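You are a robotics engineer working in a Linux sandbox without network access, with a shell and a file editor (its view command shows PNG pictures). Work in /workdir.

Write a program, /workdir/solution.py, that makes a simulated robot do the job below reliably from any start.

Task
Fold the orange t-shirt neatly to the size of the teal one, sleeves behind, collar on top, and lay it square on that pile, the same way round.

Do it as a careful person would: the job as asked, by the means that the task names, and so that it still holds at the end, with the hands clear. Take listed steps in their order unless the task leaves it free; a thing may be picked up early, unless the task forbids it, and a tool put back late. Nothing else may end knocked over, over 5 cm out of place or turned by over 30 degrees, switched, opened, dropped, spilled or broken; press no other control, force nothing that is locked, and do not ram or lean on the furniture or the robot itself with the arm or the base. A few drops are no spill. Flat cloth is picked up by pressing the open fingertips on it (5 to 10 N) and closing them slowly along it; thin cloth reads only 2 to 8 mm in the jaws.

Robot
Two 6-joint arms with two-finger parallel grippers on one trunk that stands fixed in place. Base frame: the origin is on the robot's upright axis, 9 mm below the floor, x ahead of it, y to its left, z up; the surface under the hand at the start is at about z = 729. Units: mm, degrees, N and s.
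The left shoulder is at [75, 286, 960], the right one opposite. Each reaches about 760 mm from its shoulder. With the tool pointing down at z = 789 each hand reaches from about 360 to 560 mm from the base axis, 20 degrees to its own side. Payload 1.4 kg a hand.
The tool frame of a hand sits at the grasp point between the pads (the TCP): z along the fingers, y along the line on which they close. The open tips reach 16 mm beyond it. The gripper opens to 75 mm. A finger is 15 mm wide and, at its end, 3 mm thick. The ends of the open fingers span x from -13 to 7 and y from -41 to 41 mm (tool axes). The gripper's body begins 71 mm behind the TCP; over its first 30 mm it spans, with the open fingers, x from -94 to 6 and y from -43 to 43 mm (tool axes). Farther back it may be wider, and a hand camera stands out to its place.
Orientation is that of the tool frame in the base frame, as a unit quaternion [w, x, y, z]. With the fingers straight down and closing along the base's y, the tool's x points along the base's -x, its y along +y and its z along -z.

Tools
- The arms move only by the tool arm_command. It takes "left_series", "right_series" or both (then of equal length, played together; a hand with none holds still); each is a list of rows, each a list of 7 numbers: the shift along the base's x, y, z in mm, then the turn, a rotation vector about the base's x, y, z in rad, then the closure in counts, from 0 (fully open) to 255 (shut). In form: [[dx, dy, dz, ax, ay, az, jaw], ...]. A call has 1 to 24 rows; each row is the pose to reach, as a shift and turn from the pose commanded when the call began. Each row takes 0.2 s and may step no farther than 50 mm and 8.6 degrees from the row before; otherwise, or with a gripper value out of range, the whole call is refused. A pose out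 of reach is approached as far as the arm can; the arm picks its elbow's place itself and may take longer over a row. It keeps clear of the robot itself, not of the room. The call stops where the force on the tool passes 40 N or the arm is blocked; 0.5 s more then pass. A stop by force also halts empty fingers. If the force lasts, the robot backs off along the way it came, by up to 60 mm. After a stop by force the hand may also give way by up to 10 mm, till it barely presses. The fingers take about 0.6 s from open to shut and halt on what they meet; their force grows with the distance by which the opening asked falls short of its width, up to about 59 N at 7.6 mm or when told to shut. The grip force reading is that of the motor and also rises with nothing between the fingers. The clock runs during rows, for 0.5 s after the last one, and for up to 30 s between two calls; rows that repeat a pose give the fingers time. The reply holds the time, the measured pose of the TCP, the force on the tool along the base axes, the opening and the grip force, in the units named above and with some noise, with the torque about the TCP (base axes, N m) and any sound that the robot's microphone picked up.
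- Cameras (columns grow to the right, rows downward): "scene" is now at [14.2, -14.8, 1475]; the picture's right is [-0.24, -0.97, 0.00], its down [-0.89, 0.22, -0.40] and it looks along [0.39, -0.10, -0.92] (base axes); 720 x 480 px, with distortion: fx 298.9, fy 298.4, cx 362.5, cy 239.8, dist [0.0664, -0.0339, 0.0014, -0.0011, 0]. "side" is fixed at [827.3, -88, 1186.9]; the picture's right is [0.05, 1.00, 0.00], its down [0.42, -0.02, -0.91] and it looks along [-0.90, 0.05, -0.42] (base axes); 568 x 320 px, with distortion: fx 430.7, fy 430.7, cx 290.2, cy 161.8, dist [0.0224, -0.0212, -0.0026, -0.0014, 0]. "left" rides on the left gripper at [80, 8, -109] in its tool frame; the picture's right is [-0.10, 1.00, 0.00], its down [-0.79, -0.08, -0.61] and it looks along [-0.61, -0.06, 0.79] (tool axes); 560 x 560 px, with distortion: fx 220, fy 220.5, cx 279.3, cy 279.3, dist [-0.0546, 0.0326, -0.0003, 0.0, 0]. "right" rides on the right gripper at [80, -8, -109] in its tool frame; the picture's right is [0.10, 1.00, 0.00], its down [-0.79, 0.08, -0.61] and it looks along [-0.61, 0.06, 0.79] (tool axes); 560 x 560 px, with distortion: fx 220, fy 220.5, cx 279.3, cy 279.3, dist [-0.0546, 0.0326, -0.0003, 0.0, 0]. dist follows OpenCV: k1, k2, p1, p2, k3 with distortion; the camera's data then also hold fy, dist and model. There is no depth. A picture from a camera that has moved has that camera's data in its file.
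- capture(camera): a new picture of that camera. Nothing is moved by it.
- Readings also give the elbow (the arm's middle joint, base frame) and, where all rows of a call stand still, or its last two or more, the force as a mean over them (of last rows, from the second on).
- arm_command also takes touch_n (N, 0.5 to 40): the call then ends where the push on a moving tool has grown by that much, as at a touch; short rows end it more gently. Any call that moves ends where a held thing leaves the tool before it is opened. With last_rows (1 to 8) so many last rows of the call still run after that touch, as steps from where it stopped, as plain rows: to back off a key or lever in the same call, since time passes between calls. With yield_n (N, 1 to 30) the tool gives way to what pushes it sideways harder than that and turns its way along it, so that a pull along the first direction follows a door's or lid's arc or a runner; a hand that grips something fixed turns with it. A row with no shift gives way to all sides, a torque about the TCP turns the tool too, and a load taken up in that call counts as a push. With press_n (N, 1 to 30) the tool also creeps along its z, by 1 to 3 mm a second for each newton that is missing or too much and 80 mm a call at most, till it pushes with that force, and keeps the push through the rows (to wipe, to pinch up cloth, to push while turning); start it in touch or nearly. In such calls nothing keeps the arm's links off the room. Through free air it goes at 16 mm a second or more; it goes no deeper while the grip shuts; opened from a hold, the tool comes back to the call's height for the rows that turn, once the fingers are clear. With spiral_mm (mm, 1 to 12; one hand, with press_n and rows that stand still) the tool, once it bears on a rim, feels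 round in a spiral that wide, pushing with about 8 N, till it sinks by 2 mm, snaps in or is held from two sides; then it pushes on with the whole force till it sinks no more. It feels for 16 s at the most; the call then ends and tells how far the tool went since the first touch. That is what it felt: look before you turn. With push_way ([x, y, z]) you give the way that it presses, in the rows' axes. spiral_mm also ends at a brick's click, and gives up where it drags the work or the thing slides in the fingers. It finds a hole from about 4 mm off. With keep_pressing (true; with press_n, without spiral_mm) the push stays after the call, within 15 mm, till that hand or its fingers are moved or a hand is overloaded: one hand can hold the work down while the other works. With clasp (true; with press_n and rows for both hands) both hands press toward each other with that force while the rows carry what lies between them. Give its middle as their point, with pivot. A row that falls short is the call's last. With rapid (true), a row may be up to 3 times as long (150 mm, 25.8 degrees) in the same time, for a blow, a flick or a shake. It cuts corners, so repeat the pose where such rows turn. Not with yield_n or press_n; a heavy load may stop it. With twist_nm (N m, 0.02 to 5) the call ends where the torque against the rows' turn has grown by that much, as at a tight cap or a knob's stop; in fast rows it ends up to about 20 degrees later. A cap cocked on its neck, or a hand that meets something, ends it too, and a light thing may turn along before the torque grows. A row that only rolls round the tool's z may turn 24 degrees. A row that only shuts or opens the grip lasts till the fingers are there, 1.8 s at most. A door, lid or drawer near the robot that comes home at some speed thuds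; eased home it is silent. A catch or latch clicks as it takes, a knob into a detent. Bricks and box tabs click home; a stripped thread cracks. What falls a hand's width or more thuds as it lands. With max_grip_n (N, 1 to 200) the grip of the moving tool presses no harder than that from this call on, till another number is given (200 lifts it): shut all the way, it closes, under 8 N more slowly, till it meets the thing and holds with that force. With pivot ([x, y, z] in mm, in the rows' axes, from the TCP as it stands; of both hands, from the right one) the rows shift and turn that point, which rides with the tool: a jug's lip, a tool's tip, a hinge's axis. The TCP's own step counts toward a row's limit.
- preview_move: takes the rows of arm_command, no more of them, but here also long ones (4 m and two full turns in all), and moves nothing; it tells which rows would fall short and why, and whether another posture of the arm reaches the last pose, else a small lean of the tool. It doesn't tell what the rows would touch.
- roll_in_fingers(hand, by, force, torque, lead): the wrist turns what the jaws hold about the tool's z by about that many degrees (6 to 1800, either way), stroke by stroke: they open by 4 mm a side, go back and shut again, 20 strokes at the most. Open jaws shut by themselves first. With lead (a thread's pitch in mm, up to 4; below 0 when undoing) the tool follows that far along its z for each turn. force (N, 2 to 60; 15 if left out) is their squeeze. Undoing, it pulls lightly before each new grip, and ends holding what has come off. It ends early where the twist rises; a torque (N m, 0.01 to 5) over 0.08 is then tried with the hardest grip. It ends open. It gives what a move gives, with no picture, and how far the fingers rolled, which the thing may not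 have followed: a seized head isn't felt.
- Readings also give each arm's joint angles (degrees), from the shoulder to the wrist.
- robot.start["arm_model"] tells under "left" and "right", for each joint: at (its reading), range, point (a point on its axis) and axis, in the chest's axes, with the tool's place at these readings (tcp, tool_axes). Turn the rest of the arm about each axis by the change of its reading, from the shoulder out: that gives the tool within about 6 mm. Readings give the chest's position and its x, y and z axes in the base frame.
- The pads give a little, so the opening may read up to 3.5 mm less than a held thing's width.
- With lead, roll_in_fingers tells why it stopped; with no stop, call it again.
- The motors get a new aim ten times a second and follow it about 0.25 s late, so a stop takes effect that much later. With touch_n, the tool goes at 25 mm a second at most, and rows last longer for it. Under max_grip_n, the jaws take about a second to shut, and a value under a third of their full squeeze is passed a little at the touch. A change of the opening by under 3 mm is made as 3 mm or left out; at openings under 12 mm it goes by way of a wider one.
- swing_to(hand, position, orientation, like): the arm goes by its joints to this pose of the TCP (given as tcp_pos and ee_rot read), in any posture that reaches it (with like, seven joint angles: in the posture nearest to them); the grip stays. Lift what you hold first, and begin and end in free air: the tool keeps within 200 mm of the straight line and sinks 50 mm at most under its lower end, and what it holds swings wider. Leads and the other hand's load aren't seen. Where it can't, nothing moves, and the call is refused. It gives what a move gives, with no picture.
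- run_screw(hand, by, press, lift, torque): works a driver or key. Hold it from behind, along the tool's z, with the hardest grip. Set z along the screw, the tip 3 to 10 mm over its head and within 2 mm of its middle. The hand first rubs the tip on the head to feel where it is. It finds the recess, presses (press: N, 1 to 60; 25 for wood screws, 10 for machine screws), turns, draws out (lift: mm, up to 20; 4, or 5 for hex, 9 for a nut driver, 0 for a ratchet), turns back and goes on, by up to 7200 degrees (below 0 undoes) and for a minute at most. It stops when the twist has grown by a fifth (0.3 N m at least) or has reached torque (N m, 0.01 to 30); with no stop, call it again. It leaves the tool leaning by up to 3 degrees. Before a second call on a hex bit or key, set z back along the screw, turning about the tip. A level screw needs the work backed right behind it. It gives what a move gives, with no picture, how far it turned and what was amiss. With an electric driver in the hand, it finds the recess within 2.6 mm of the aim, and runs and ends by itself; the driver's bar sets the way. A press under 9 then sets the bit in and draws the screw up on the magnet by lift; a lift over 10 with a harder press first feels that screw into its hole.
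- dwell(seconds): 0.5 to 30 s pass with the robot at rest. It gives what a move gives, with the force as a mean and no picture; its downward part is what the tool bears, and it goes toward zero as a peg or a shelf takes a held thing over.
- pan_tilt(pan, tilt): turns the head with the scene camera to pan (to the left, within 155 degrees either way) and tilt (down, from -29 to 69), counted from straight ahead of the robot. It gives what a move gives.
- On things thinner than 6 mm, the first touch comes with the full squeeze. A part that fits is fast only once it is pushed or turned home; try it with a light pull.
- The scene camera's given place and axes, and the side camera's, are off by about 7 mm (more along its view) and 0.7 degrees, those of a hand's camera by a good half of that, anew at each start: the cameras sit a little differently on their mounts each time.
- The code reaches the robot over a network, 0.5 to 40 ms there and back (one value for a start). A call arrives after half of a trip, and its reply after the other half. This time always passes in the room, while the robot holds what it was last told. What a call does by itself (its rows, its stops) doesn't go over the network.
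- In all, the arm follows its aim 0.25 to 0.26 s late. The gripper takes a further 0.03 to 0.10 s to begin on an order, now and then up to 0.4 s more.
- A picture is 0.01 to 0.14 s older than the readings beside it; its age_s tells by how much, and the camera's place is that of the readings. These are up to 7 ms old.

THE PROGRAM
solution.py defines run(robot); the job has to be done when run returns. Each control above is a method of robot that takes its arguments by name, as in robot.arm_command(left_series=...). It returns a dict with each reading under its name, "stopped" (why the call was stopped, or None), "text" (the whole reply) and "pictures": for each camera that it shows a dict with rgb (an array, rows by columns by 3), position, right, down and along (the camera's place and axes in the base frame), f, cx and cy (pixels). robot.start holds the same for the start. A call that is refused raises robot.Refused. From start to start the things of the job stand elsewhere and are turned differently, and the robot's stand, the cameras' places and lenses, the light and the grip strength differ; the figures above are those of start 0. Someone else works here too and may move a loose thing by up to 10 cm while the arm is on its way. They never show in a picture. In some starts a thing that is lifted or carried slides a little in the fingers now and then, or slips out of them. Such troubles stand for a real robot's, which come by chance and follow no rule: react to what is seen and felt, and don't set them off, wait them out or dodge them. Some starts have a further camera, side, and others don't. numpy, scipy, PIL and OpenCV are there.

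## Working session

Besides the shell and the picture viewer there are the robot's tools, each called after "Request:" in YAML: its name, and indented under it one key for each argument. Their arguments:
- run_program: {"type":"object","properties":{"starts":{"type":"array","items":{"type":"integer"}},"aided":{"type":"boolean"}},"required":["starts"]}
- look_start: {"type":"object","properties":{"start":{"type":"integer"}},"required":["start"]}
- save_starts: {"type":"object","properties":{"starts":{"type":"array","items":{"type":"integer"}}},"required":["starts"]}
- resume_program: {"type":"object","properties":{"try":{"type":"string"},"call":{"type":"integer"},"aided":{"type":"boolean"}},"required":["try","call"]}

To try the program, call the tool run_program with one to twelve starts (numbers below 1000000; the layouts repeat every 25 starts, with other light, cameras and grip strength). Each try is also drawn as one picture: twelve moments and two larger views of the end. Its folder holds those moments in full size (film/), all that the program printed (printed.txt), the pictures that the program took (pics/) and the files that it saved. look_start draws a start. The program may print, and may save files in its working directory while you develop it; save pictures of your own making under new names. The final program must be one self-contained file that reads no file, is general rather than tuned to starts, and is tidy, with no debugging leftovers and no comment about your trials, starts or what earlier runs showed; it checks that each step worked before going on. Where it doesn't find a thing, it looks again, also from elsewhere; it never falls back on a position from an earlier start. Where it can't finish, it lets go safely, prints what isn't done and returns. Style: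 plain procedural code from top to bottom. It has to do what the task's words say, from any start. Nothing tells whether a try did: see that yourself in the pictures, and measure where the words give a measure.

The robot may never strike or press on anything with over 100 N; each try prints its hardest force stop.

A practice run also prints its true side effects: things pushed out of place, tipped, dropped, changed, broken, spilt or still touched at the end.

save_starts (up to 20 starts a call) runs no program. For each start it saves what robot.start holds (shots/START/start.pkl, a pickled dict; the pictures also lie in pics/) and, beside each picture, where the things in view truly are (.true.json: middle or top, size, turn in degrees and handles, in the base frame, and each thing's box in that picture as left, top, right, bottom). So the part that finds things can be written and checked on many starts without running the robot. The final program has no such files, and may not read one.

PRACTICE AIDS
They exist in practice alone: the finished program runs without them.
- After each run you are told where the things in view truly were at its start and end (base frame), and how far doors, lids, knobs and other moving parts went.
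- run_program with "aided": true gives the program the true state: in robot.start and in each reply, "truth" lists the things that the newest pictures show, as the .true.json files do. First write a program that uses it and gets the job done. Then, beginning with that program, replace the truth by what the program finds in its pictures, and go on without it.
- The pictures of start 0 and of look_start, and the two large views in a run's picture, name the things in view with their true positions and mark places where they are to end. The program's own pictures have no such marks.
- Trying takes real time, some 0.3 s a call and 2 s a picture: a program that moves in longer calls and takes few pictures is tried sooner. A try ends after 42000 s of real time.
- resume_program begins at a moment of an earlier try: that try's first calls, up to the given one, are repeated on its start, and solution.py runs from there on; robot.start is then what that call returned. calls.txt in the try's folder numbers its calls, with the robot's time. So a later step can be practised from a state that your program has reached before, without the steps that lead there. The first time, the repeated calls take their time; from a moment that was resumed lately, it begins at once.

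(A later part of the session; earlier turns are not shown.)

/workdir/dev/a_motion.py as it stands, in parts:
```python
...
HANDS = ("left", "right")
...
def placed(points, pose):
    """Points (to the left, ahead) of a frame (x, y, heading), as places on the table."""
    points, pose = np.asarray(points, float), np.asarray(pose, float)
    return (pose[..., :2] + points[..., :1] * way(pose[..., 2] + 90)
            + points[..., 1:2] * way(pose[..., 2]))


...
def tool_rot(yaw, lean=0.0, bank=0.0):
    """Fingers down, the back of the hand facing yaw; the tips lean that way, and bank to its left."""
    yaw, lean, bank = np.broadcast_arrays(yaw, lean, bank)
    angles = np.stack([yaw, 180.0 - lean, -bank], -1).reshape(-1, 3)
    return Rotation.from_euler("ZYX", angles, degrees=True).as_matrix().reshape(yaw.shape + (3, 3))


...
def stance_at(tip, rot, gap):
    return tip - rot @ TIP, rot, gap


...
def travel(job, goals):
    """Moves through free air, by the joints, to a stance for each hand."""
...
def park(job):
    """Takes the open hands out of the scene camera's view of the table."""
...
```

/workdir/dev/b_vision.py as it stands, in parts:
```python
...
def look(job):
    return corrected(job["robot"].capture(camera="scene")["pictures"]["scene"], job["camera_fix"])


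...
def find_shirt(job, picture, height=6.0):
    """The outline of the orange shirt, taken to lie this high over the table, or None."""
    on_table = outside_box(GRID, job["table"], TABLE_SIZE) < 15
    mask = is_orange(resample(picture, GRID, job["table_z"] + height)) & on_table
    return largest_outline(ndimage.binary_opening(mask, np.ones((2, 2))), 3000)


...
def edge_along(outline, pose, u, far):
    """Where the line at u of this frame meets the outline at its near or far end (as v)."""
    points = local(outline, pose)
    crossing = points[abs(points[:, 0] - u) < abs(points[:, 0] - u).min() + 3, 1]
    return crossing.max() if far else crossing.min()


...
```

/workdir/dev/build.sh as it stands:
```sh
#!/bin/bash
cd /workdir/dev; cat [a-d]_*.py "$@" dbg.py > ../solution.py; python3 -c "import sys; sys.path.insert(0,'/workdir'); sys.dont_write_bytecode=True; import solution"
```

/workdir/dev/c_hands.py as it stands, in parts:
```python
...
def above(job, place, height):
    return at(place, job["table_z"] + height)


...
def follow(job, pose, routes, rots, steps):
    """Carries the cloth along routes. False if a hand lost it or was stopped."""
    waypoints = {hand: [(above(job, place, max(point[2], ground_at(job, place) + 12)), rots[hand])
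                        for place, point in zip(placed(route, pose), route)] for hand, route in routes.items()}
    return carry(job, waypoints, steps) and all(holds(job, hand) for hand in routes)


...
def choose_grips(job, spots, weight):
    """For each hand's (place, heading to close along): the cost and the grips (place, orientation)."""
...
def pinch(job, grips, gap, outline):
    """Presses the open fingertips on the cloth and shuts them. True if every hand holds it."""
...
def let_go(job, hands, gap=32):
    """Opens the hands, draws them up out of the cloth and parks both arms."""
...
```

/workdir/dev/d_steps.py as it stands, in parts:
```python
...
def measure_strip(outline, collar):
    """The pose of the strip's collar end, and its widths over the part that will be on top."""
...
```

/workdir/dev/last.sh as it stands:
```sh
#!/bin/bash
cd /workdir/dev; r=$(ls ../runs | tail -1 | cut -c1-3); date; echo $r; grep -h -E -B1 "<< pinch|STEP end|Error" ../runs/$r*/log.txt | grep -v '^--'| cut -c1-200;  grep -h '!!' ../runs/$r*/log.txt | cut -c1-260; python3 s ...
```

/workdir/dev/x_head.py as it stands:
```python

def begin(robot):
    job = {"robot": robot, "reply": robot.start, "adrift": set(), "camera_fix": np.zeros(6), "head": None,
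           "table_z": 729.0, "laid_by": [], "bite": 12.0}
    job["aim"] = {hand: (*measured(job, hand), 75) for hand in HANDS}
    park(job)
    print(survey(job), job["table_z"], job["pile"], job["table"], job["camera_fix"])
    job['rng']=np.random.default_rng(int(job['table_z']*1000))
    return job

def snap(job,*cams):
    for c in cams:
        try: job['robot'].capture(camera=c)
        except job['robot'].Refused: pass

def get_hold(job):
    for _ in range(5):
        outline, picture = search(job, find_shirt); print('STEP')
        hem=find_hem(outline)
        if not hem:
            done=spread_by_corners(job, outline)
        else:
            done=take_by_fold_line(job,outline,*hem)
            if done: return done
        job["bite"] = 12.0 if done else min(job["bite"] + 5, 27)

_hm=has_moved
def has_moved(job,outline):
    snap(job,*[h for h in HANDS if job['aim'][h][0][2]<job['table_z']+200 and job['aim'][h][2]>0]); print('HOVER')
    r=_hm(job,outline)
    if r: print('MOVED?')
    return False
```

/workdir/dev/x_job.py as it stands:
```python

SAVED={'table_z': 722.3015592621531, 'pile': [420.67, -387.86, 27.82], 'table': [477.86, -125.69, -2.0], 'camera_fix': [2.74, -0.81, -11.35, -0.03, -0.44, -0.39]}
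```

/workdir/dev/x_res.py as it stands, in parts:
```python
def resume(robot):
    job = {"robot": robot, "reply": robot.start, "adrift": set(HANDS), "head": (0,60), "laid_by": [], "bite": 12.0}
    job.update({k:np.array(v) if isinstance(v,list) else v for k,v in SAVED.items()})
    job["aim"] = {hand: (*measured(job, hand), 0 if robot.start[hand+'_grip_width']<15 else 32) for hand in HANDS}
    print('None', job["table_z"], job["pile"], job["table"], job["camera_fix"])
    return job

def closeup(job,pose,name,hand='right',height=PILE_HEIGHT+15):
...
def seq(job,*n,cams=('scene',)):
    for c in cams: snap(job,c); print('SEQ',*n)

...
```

View /workdir/tmp/m.png

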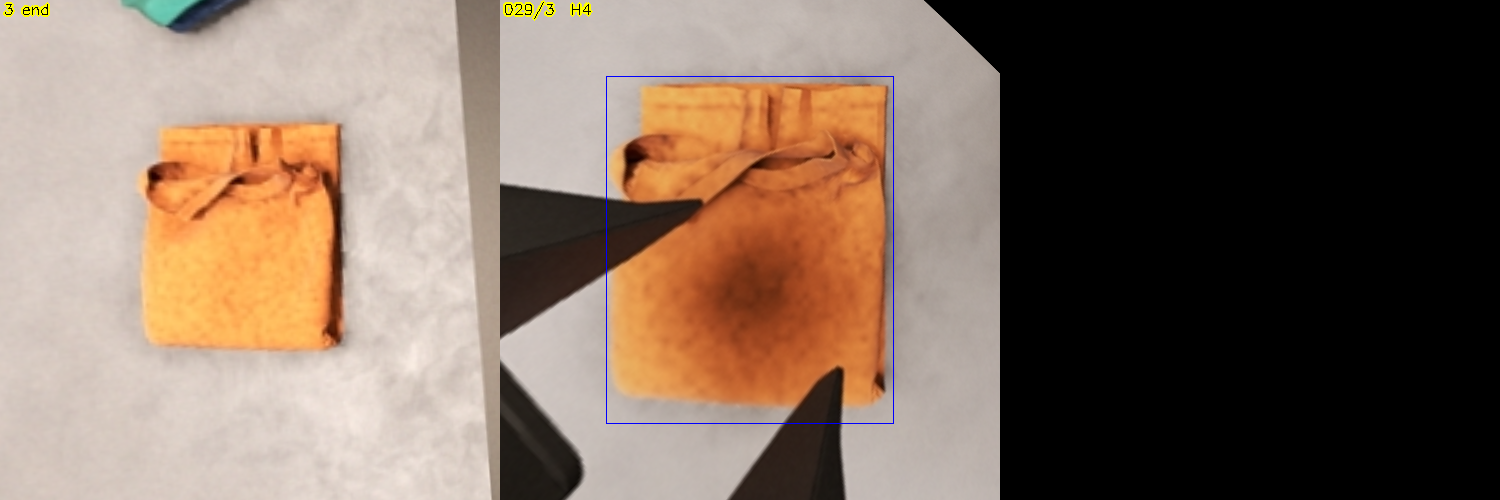

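```bash
cd /workdir/dev; cat > x_t.py <<'E'

def run(robot):
    job=resume(robot); park(job)
    o=find_shirt(job,look(job),12); strip,w=measure_strip(o,90)
    U={'left':-64,'right':64}; Q={h:np.array([U[h],edge_along(o,strip,U[h]*1.15,True)-16]) for h in HANDS}; print(Q)
    cost,grips=choose_grips(job,{h:(placed(Q[h],strip),strip[2]+90) for h in HANDS},1.0); print(cost)
    if not pinch(job,grips,34,o): return
    seq(job,'pinched',cams=('side',)); R={h:grips[h][1] for h in HANDS}
    for leg in ([(-50,60),(-85,140),(-150,190)],[(-230,180),(-320,110),(-385,45),(-400,26)]):
        follow(job,strip,{h:[(U[h]*1.0,v,z) for v,z in leg] for h in HANDS},R,[30]*len(leg)); seq(job,leg[-1],cams=('side',))
    let_go(job, HANDS)
    pose=np.r_[placed([0,-325],strip),strip[2]+180]; look(job); print('PLAN end',pose); closeup(job,pose,'H4',height=20)
    h='right'; R={h:tool_rot(pose[2]+180,20)}
    travel(job,{h:stance_at(above(job,placed([0,0],pose),120),R[h],75)})
    follow(job,pose,{h:[(0,0,45),(0,10,18),(0,130,14),(0,140,70)]},R,[40,15,20,30]); park(job)
    look(job); print('PLAN end',pose); closeup(job,pose,'H4',height=20)
E
./build.sh x_head.py x_job.py x_res.py x_t.py
```

```text
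(no output)
```

Request:
resume_program:
  try: "028_start3"
  call: 136
  aided: true

```text
start 3: the program ran to its end; ended at 227 s after 30 calls; force stops 0; side effects: none; picture: runs/030_start3/film.png
truly, at the start (base frame, mm): orange t-shirt middle [358.0, -102.0, 753.0], its own corners (two of the hem, then the upper outer ends) [[323.0, -113.0, 724.0], [369.0, -123.0, 724.0], [417.0, -171.0, 724.0], [329.0, -11.0, 724.0]], the middle of its top edge [415.0, -70.0, 724.0], 21% lying open; folded teal t-shirt middle [417.0, -384.0, 754.0], turned -63.0 degrees; folded blue t-shirt middle [413.0, -386.0, 733.0], turned -66.0 degrees
truly, at the end (base frame, mm): orange t-shirt middle [402.0, -220.0, 741.0], its own corners (two of the hem, then the upper outer ends) [[399.0, -286.0, 733.0], [375.0, -285.0, 736.0], [448.0, -257.0, 743.0], [373.0, -276.0, 737.0]], the middle of its top edge [389.0, -258.0, 773.0], 21% lying open; folded teal t-shirt middle [417.0, -392.0, 754.0], turned -66.0 degrees; folded blue t-shirt middle [413.0, -392.0, 733.0], turned -69.0 degrees
```

```bash
/workdir/dev/last.sh "SEQ,CLOSE" 5; grep -B1 -E "PLAN|hang" /workdir/runs/030*/log.txt | cut -c1-200
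```

```text
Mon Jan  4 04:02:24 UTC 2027
030
#11 t195.9 arm_c n1 | l [489 188 738] F[-2  0  6] w4.7 | r [368 212 752] F[ 1  1 10] w5.0
<< pinch l [483. 193.] yaw85 lean-10 r [355. 197.] yaw85 lean25 True
#20 capture scene ([[389.0, -188.0, 732.0], [368.0, -183.0, 737.0], [443.0, -171.0, 736.0], [368.0, -174.0, 736.0]], [404.0, -133.0, 760.0], 0.22, 782.0)
PLAN end [397.82 -94.65 265.84]
--
#27 capture scene ([[399.0, -286.0, 733.0], [375.0, -285.0, 736.0], [448.0, -257.0, 743.0], [373.0, -276.0, 737.0]], [389.0, -258.0, 773.0], 0.21, 802.0)
PLAN end [397.82 -94.65 265.84]
```

View /workdir/tmp/m.png

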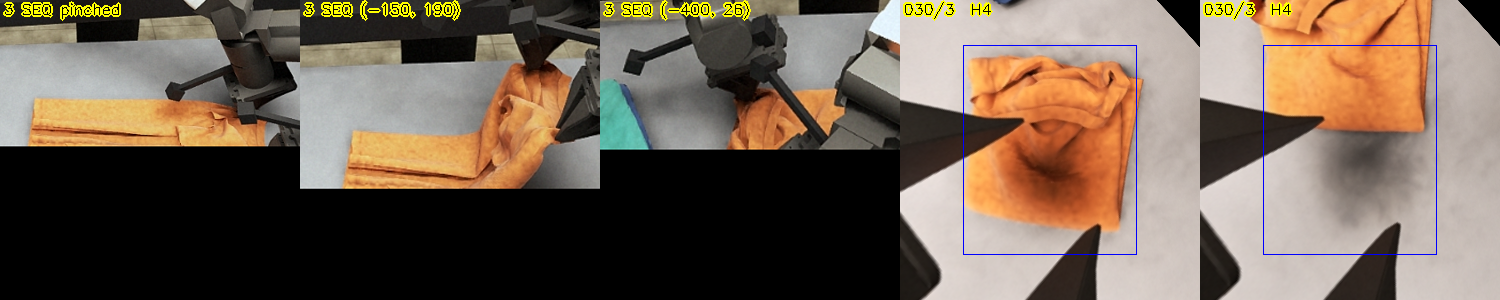

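```bash
cd /workdir/dev && ls -la && cat build.sh && wc -l *.py
```

```text
total 216
drwxr-xr-x 3 agent agent  4096 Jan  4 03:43 .
drwxr-xr-x 8 agent agent  4096 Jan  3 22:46 ..
-rw-r--r-- 1 agent agent  3555 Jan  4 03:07 S.py
-rw-r--r-- 1 agent agent 10577 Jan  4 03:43 a_motion.py
-rw-r--r-- 1 agent agent 12085 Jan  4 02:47 b_vision.py
-rwxr-xr-x 1 agent agent   176 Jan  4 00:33 build.sh
-rw-r--r-- 1 agent agent 10469 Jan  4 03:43 c_hands.py
-rw-r--r-- 1 agent agent  1641 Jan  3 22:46 common.py
-rw-r--r-- 1 agent agent 16832 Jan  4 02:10 d_steps.py
-rw-r--r-- 1 agent agent  2250 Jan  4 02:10 dbg.py
-rw-r--r-- 1 agent agent   693 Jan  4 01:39 edit.py
-rw-r--r-- 1 agent agent  1896 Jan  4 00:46 fake.py
-rw-r--r-- 1 agent agent   843 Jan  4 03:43 g1.py
-rw-r--r-- 1 agent agent  1588 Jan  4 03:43 g2.py
-rwxr-xr-x 1 agent agent   281 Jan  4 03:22 last.sh
-rw-r--r-- 1 agent agent   772 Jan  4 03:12 lay.py
-rw-r--r-- 1 agent agent  3366 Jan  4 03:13 layouts.pkl
-rw-r--r-- 1 agent agent   272 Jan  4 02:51 mkres.py
drwxr-xr-x 2 agent agent  4096 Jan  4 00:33 old
-rw-r--r-- 1 agent agent   298 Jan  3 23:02 quiet.py
-rw-r--r-- 1 agent agent  1953 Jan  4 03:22 seq.py
-rw-r--r-- 1 agent agent   506 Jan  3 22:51 show.py
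-rw-r--r-- 1 agent agent   845 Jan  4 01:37 steps.py
-rw-r--r-- 1 agent agent   621 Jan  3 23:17 tv.py
-rw-r--r-- 1 agent agent  1116 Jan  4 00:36 v1.py
-rw-r--r-- 1 agent agent   538 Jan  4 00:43 v2.py
-rw-r--r-- 1 agent agent   636 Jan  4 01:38 v3.py
-rw-r--r-- 1 agent agent   452 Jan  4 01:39 v4.py
-rw-r--r-- 1 agent agent   649 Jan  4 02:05 v5.py
-rw-r--r-- 1 agent agent   937 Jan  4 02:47 v6.py
-rw-r--r-- 1 agent agent   665 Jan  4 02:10 v7.py
-rw-r--r-- 1 agent agent   901 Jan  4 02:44 v8.py
-rw-r--r-- 1 agent agent   415 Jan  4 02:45 v9.py
-rw-r--r-- 1 agent agent  2446 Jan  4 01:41 x_fling.py
-rw-r--r-- 1 agent agent  1839 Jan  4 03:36 x_guard.py
-rw-r--r-- 1 agent agent  1931 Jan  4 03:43 x_h4.py
-rw-r--r-- 1 agent agent  1155 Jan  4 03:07 x_head.py
-rw-r--r-- 1 agent agent   164 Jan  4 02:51 x_job.py
-rw-r--r-- 1 agent agent  1759 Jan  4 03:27 x_res.py
-rw-r--r-- 1 agent agent  1347 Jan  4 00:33 x_survey.py
-rw-r--r-- 1 agent agent  1096 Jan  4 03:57 x_t.py
-rw-r--r-- 1 agent agent  1498 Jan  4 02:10 x_y.py
#!/bin/bash
cd /workdir/dev; cat [a-d]_*.py "$@" dbg.py > ../solution.py; python3 -c "import sys; sys.path.insert(0,'/workdir'); sys.dont_write_bytecode=True; import solution"
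   48 S.py
  231 a_motion.py
  242 b_vision.py
  208 c_hands.py
   36 common.py
  330 d_steps.py
   38 dbg.py
   13 edit.py
   32 fake.py
   12 g1.py
   22 g2.py
   16 lay.py
    4 mkres.py
    9 quiet.py
   25 seq.py
    9 show.py
   14 steps.py
   11 tv.py
   16 v1.py
    8 v2.py
    9 v3.py
    8 v4.py
   11 v5.py
   13 v6.py
   12 v7.py
   16 v8.py
   11 v9.py
   45 x_fling.py
   27 x_guard.py
   28 x_h4.py
   32 x_head.py
    2 x_job.py
   33 x_res.py
   23 x_survey.py
   16 x_t.py
   29 x_y.py
 1639 total
```

```bash
cd /workdir/dev && cat a_motion.py
```

```text
"""Folds the orange t-shirt and lays it on the pile of folded shirts.

Lengths are in mm, angles in degrees, places in the robot's base frame.
"""
import itertools

import cv2
import numpy as np
from scipy import ndimage
from scipy.optimize import least_squares
from scipy.spatial.transform import Rotation

# ---------------------------------------------------------------- the robot

HANDS = ("left", "right")
SIDE = {"left": 1.0, "right": -1.0}
OTHER = {"left": "right", "right": "left"}
UP = np.array([0.0, 0.0, 1.0])
BASE = {"left": np.array([60.0, 300.0, 960.0]), "right": np.array([60.0, -300.0, 960.0])}
SHOULDER_OUT, UPPER_ARM, FOREARM, FOREARM_BEND = 20.0, 264.0, 252.3, 13.76
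WRIST, TOOL, TOOL_OFFSET = 74.0, 166.3, 44.0
JOINT_LOW = np.array([-140.0, -85.0, 28.0, -86.0, -84.0, -115.0])
JOINT_HIGH = np.array([140.0, 115.0, 165.0, 86.0, 84.0, 115.0])
TIP = np.array([-3.0, 0.0, 13.0])  # middle of the fingertips, in tool axes
# The hand's bulk as balls (x, y, z in tool axes, radius): fingers, body, wrist, camera.
HAND_BALLS = np.array([[0, 0, -10, 14], [-15, 0, -45, 30], [-44, 0, -85, 52], [-44, 0, -125, 36],
                       [-44, 0, -170, 48], [80, 0, -109, 24], [30, 0, -100, 12]], float)
ARM_BALLS = np.array([[-140], [-70], [0], [70], [130], [190], [252]], float)  # their distances from the elbow
# Round each ball of hand and arm, the room that the other arm's balls must keep out of.
GUARD_RADII = np.array([28, 44, 62, 52, 84, 24, 12, 62, 80, 76, 72, 64, 58, 64], float)
SHELF_MIDDLE = np.array([-50.0, 0.0, 863.0])  # the shelf that carries the arms
SHELF_HALF = np.array([200.0, 420.0, 30.0])


# ---------------------------------------------------------------- geometry

def unit(v):
    return v / (np.linalg.norm(v, axis=-1, keepdims=True) + 1e-12)


def wrap(angle):
    return (angle + 180.0) % 360.0 - 180.0


def heading(v):
    return np.degrees(np.arctan2(v[..., 1], v[..., 0]))


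def way(angle):
    return np.stack([np.cos(np.radians(angle)), np.sin(np.radians(angle))], -1)


def at(xy, z):
    return np.array([xy[0], xy[1], z], float)


def over(value, limit=0.0):
    return np.maximum(0.0, value - limit)


def placed(points, pose):
    """Points (to the left, ahead) of a frame (x, y, heading), as places on the table."""
    points, pose = np.asarray(points, float), np.asarray(pose, float)
    return (pose[..., :2] + points[..., :1] * way(pose[..., 2] + 90)
            + points[..., 1:2] * way(pose[..., 2]))


def local(places, pose):
    """The reverse of placed."""
    return (places - pose[:2]) @ np.stack([way(pose[2] + 90), way(pose[2])], -1)


def angle_between(rots, others):
    """The turn from each orientation of one stack to each of another."""
    trace = rots.reshape(-1, 9) @ others.reshape(-1, 9).T
    return np.degrees(np.arccos(np.clip((trace - 1) / 2, -1, 1)))


def turned(axis, angle):
    return Rotation.from_rotvec(np.multiply.outer(angle, axis), degrees=True).as_matrix()


def tool_rot(yaw, lean=0.0, bank=0.0):
    """Fingers down, the back of the hand facing yaw; the tips lean that way, and bank to its left."""
    yaw, lean, bank = np.broadcast_arrays(yaw, lean, bank)
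    angles = np.stack([yaw, 180.0 - lean, -bank], -1).reshape(-1, 3)
    return Rotation.from_euler("ZYX", angles, degrees=True).as_matrix().reshape(yaw.shape + (3, 3))


def joints_for(hand, pos, rot):
    """Joint angles for a stack of tool poses; beyond reach the elbow angle leaves its range."""
    x, z = rot[..., 0], rot[..., 2]
    wrist = pos - TOOL * z - TOOL_OFFSET * x - BASE[hand]
    yaw = np.arctan2(wrist[..., 1], wrist[..., 0])
    out = np.stack([np.cos(yaw), np.sin(yaw), 0 * yaw], -1)
    pitch = np.arctan2((z * out).sum(-1), z[..., 2]) % (2 * np.pi)
    bank = np.arcsin(np.clip((z * np.cross(UP, out)).sum(-1), -1, 1))
    r = np.hypot(wrist[..., 0], wrist[..., 1]) - SHOULDER_OUT - WRIST * np.sin(pitch)
    h = wrist[..., 2] - WRIST * np.cos(pitch)
    c = (r * r + h * h - UPPER_ARM ** 2 - FOREARM ** 2) / (2 * UPPER_ARM * FOREARM)
    bend = np.arccos(np.clip(c, -1, 1)) - over(c, 1)
    shoulder = np.arctan2(r, h) - np.arctan2(FOREARM * np.sin(bend), UPPER_ARM + FOREARM * np.cos(bend))
    elbow = bend + np.radians(FOREARM_BEND)
    x0 = np.cos(pitch)[..., None] * out - np.sin(pitch)[..., None] * UP
    roll = np.arctan2((np.cross(x0, x) * z).sum(-1), (x0 * x).sum(-1))
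    return np.degrees(np.stack([yaw, shoulder, elbow, pitch - shoulder - elbow, bank, roll], -1))


def pose_for(hand, joints):
    """The tool pose at these joint angles."""
    yaw, shoulder, elbow, flex, bank, roll = np.radians(joints)
    out = np.array([np.cos(yaw), np.sin(yaw), 0])
    pitch = shoulder + elbow + flex
    slopes = np.array([shoulder, shoulder + elbow - np.radians(FOREARM_BEND), pitch, pitch + np.pi / 2])
    upper, fore, link, x0 = np.outer(np.sin(slopes), out) + np.outer(np.cos(slopes), UP)
    wrist = BASE[hand] + SHOULDER_OUT * out + UPPER_ARM * upper + FOREARM * fore + WRIST * link
    z = np.cos(bank) * link + np.sin(bank) * np.cross(UP, out)
    x = np.cos(roll) * x0 + np.sin(roll) * np.cross(z, x0)
    return wrist + TOOL * z + TOOL_OFFSET * x, np.stack([x, np.cross(z, x), z], -1)


def joint_room(hand, pos, rot):
    """How far the tightest joint is from its end."""
    joints = joints_for(hand, pos, rot)
    return np.minimum(joints - JOINT_LOW, JOINT_HIGH - joints).min(-1)


def ball_places(pos, rot):
    return pos[..., None, :] + np.einsum("...ij,kj->...ki", rot, HAND_BALLS[:, :3])


def arm_balls(hand, pos, rot):
    """The places of the balls that stand for the hand and the arm."""
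    yaw, shoulder, elbow = np.moveaxis(np.radians(joints_for(hand, pos, rot)[..., :3, None, None]), -3, 0)
    out = np.cos(yaw) * [1, 0, 0] + np.sin(yaw) * [0, 1, 0]
    upper, fore = (np.sin(slope) * out + np.cos(slope) * UP
                   for slope in (shoulder, shoulder + elbow - np.radians(FOREARM_BEND)))
    arm = BASE[hand] + SHOULDER_OUT * out + (UPPER_ARM - over(-ARM_BALLS)) * upper + over(ARM_BALLS) * fore
    return np.concatenate([ball_places(pos, rot), arm], -2)


def room_between(balls, others):
    """The clearance between two arms, or between those of two stacks."""
    squares = ((balls ** 2).sum(-1)[..., None] + (others ** 2).sum(-1)[..., None, :]
               - 2 * balls @ np.swapaxes(others, -1, -2))
    return (np.sqrt(over(squares)) - GUARD_RADII[:, None] - GUARD_RADII).min((-2, -1))


# ---------------------------------------------------------------- moving the arms
# A stance is (place of the TCP, orientation, opening). job["aim"] holds each hand's commanded one.

def measured(job, hand):
    w, x, y, z = job["reply"][hand + "_ee_rot"]
    return np.array(job["reply"][hand + "_tcp_pos"], float), Rotation.from_quat([x, y, z, w]).as_matrix()


def tip_of(stance):
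    return stance[0] + stance[1] @ TIP


def stance_at(tip, rot, gap):
    return tip - rot @ TIP, rot, gap


def rows_needed(start, goal, step, turn):
    share = max(np.linalg.norm(goal[0] - start[0]) / step, angle_between(start[1], goal[1]).item() / turn)
    return max(1, int(np.ceil(share)))


def line(start, goal, rows):
    """Evenly spaced stances that lead from one stance to another."""
    turn = Rotation.from_matrix(goal[1] @ start[1].T).as_rotvec()
    return [(start[0] + (goal[0] - start[0]) * s, Rotation.from_rotvec(turn * s).as_matrix() @ start[1], goal[2])
            for s in np.arange(1, rows + 1) / rows]


def play(job, paths):
    """Takes the hands through equally long lists of stances. False if the robot stopped on the way."""
    rows = {hand: [job["aim"][hand]] for hand in paths}
    for goals in zip(*paths.values()):
        count = max(rows_needed(rows[hand][-1], goal, 125, 22) for hand, goal in zip(paths, goals))
        for hand, goal in zip(paths, goals):
            rows[hand] += line(rows[hand][-1], goal, count)
    series = {}
    for hand, (first, *rest) in rows.items():
        series[hand + "_series"] = [
            np.r_[pos - first[0], Rotation.from_matrix(rot @ first[1].T).as_rotvec(),
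                  np.clip(255 * (1 - gap / 75), 0, 255)].tolist() for pos, rot, gap in rest[:24]]
    reply = job["reply"] = job["robot"].arm_command(**series, rapid=True)
    job["aim"].update({hand: path[:25][-1] for hand, path in rows.items()})
    miss = max(np.linalg.norm(measured(job, hand)[0] - job["aim"][hand][0]) for hand in rows)
    if reply["stopped"] or ("out of reach" in reply["text"] and miss > 40):
        job["aim"].update({hand: (*measured(job, hand), job["aim"][hand][2]) for hand in rows})
        job["adrift"].update(rows)
        return False
    rest = {hand: path[25:] for hand, path in rows.items() if len(path) > 25}
    return not rest or play(job, rest)


def set_gap(job, hands, gap):
    return play(job, {hand: [(*job["aim"][hand][:2], gap)] for hand in hands})


def travel(job, goals):
    """Moves through free air, by the joints, to a stance for each hand."""
    starts = {hand: joints_for(hand, *job["aim"][hand][:2]) for hand in HANDS}
    changes = {hand: joints_for(hand, *goals.get(hand, job["aim"][hand])[:2]) - starts[hand] for hand in HANDS}
    count = 1 + int(max(np.linalg.norm(change / [12, 12, 12, 18, 18, 20]) for change in changes.values()))
    shares = np.arange(1, count + 1)[:, None] / count
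    choices = []
    for leads in itertools.product((0, 1, -1), repeat=2):  # an arm may swing round early or late
        paths = {hand: [pose_for(hand, starts[hand] + share * changes[hand])
                        for share in shares + shares * (1 - shares) * [lead, 0, 0, 0, 0, 0]]
                 for hand, lead in zip(HANDS, leads)}
        room = room_between(*(arm_balls(hand, *map(np.array, zip(*paths[hand]))) for hand in HANDS))
        choices.append((over(15, room).sum(), paths))
    paths = min(choices, key=lambda choice: choice[0])[1]
    return play(job, {hand: [(*pose, goals[hand][2]) for pose in paths[hand]] for hand in goals})


def park(job):
    """Takes the open hands out of the scene camera's view of the table."""
    goals = {hand: (*pose_for(hand, [SIDE[hand] * 62, 0, 100, 70, 0, 0]), job["aim"][hand][2])
             for hand in HANDS if job["aim"][hand][2] > 0}
    if not travel(job, goals):
        travel(job, goals)
    for hand in sorted(job["adrift"] & set(goals)):
        x, y, z, w = Rotation.from_matrix(goals[hand][1]).as_quat().tolist()
        job["reply"] = job["robot"].swing_to(hand=hand, position=goals[hand][0].tolist(), orientation=[w, x, y, z])
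        job["aim"][hand] = goals[hand]
        job["adrift"].remove(hand)
```

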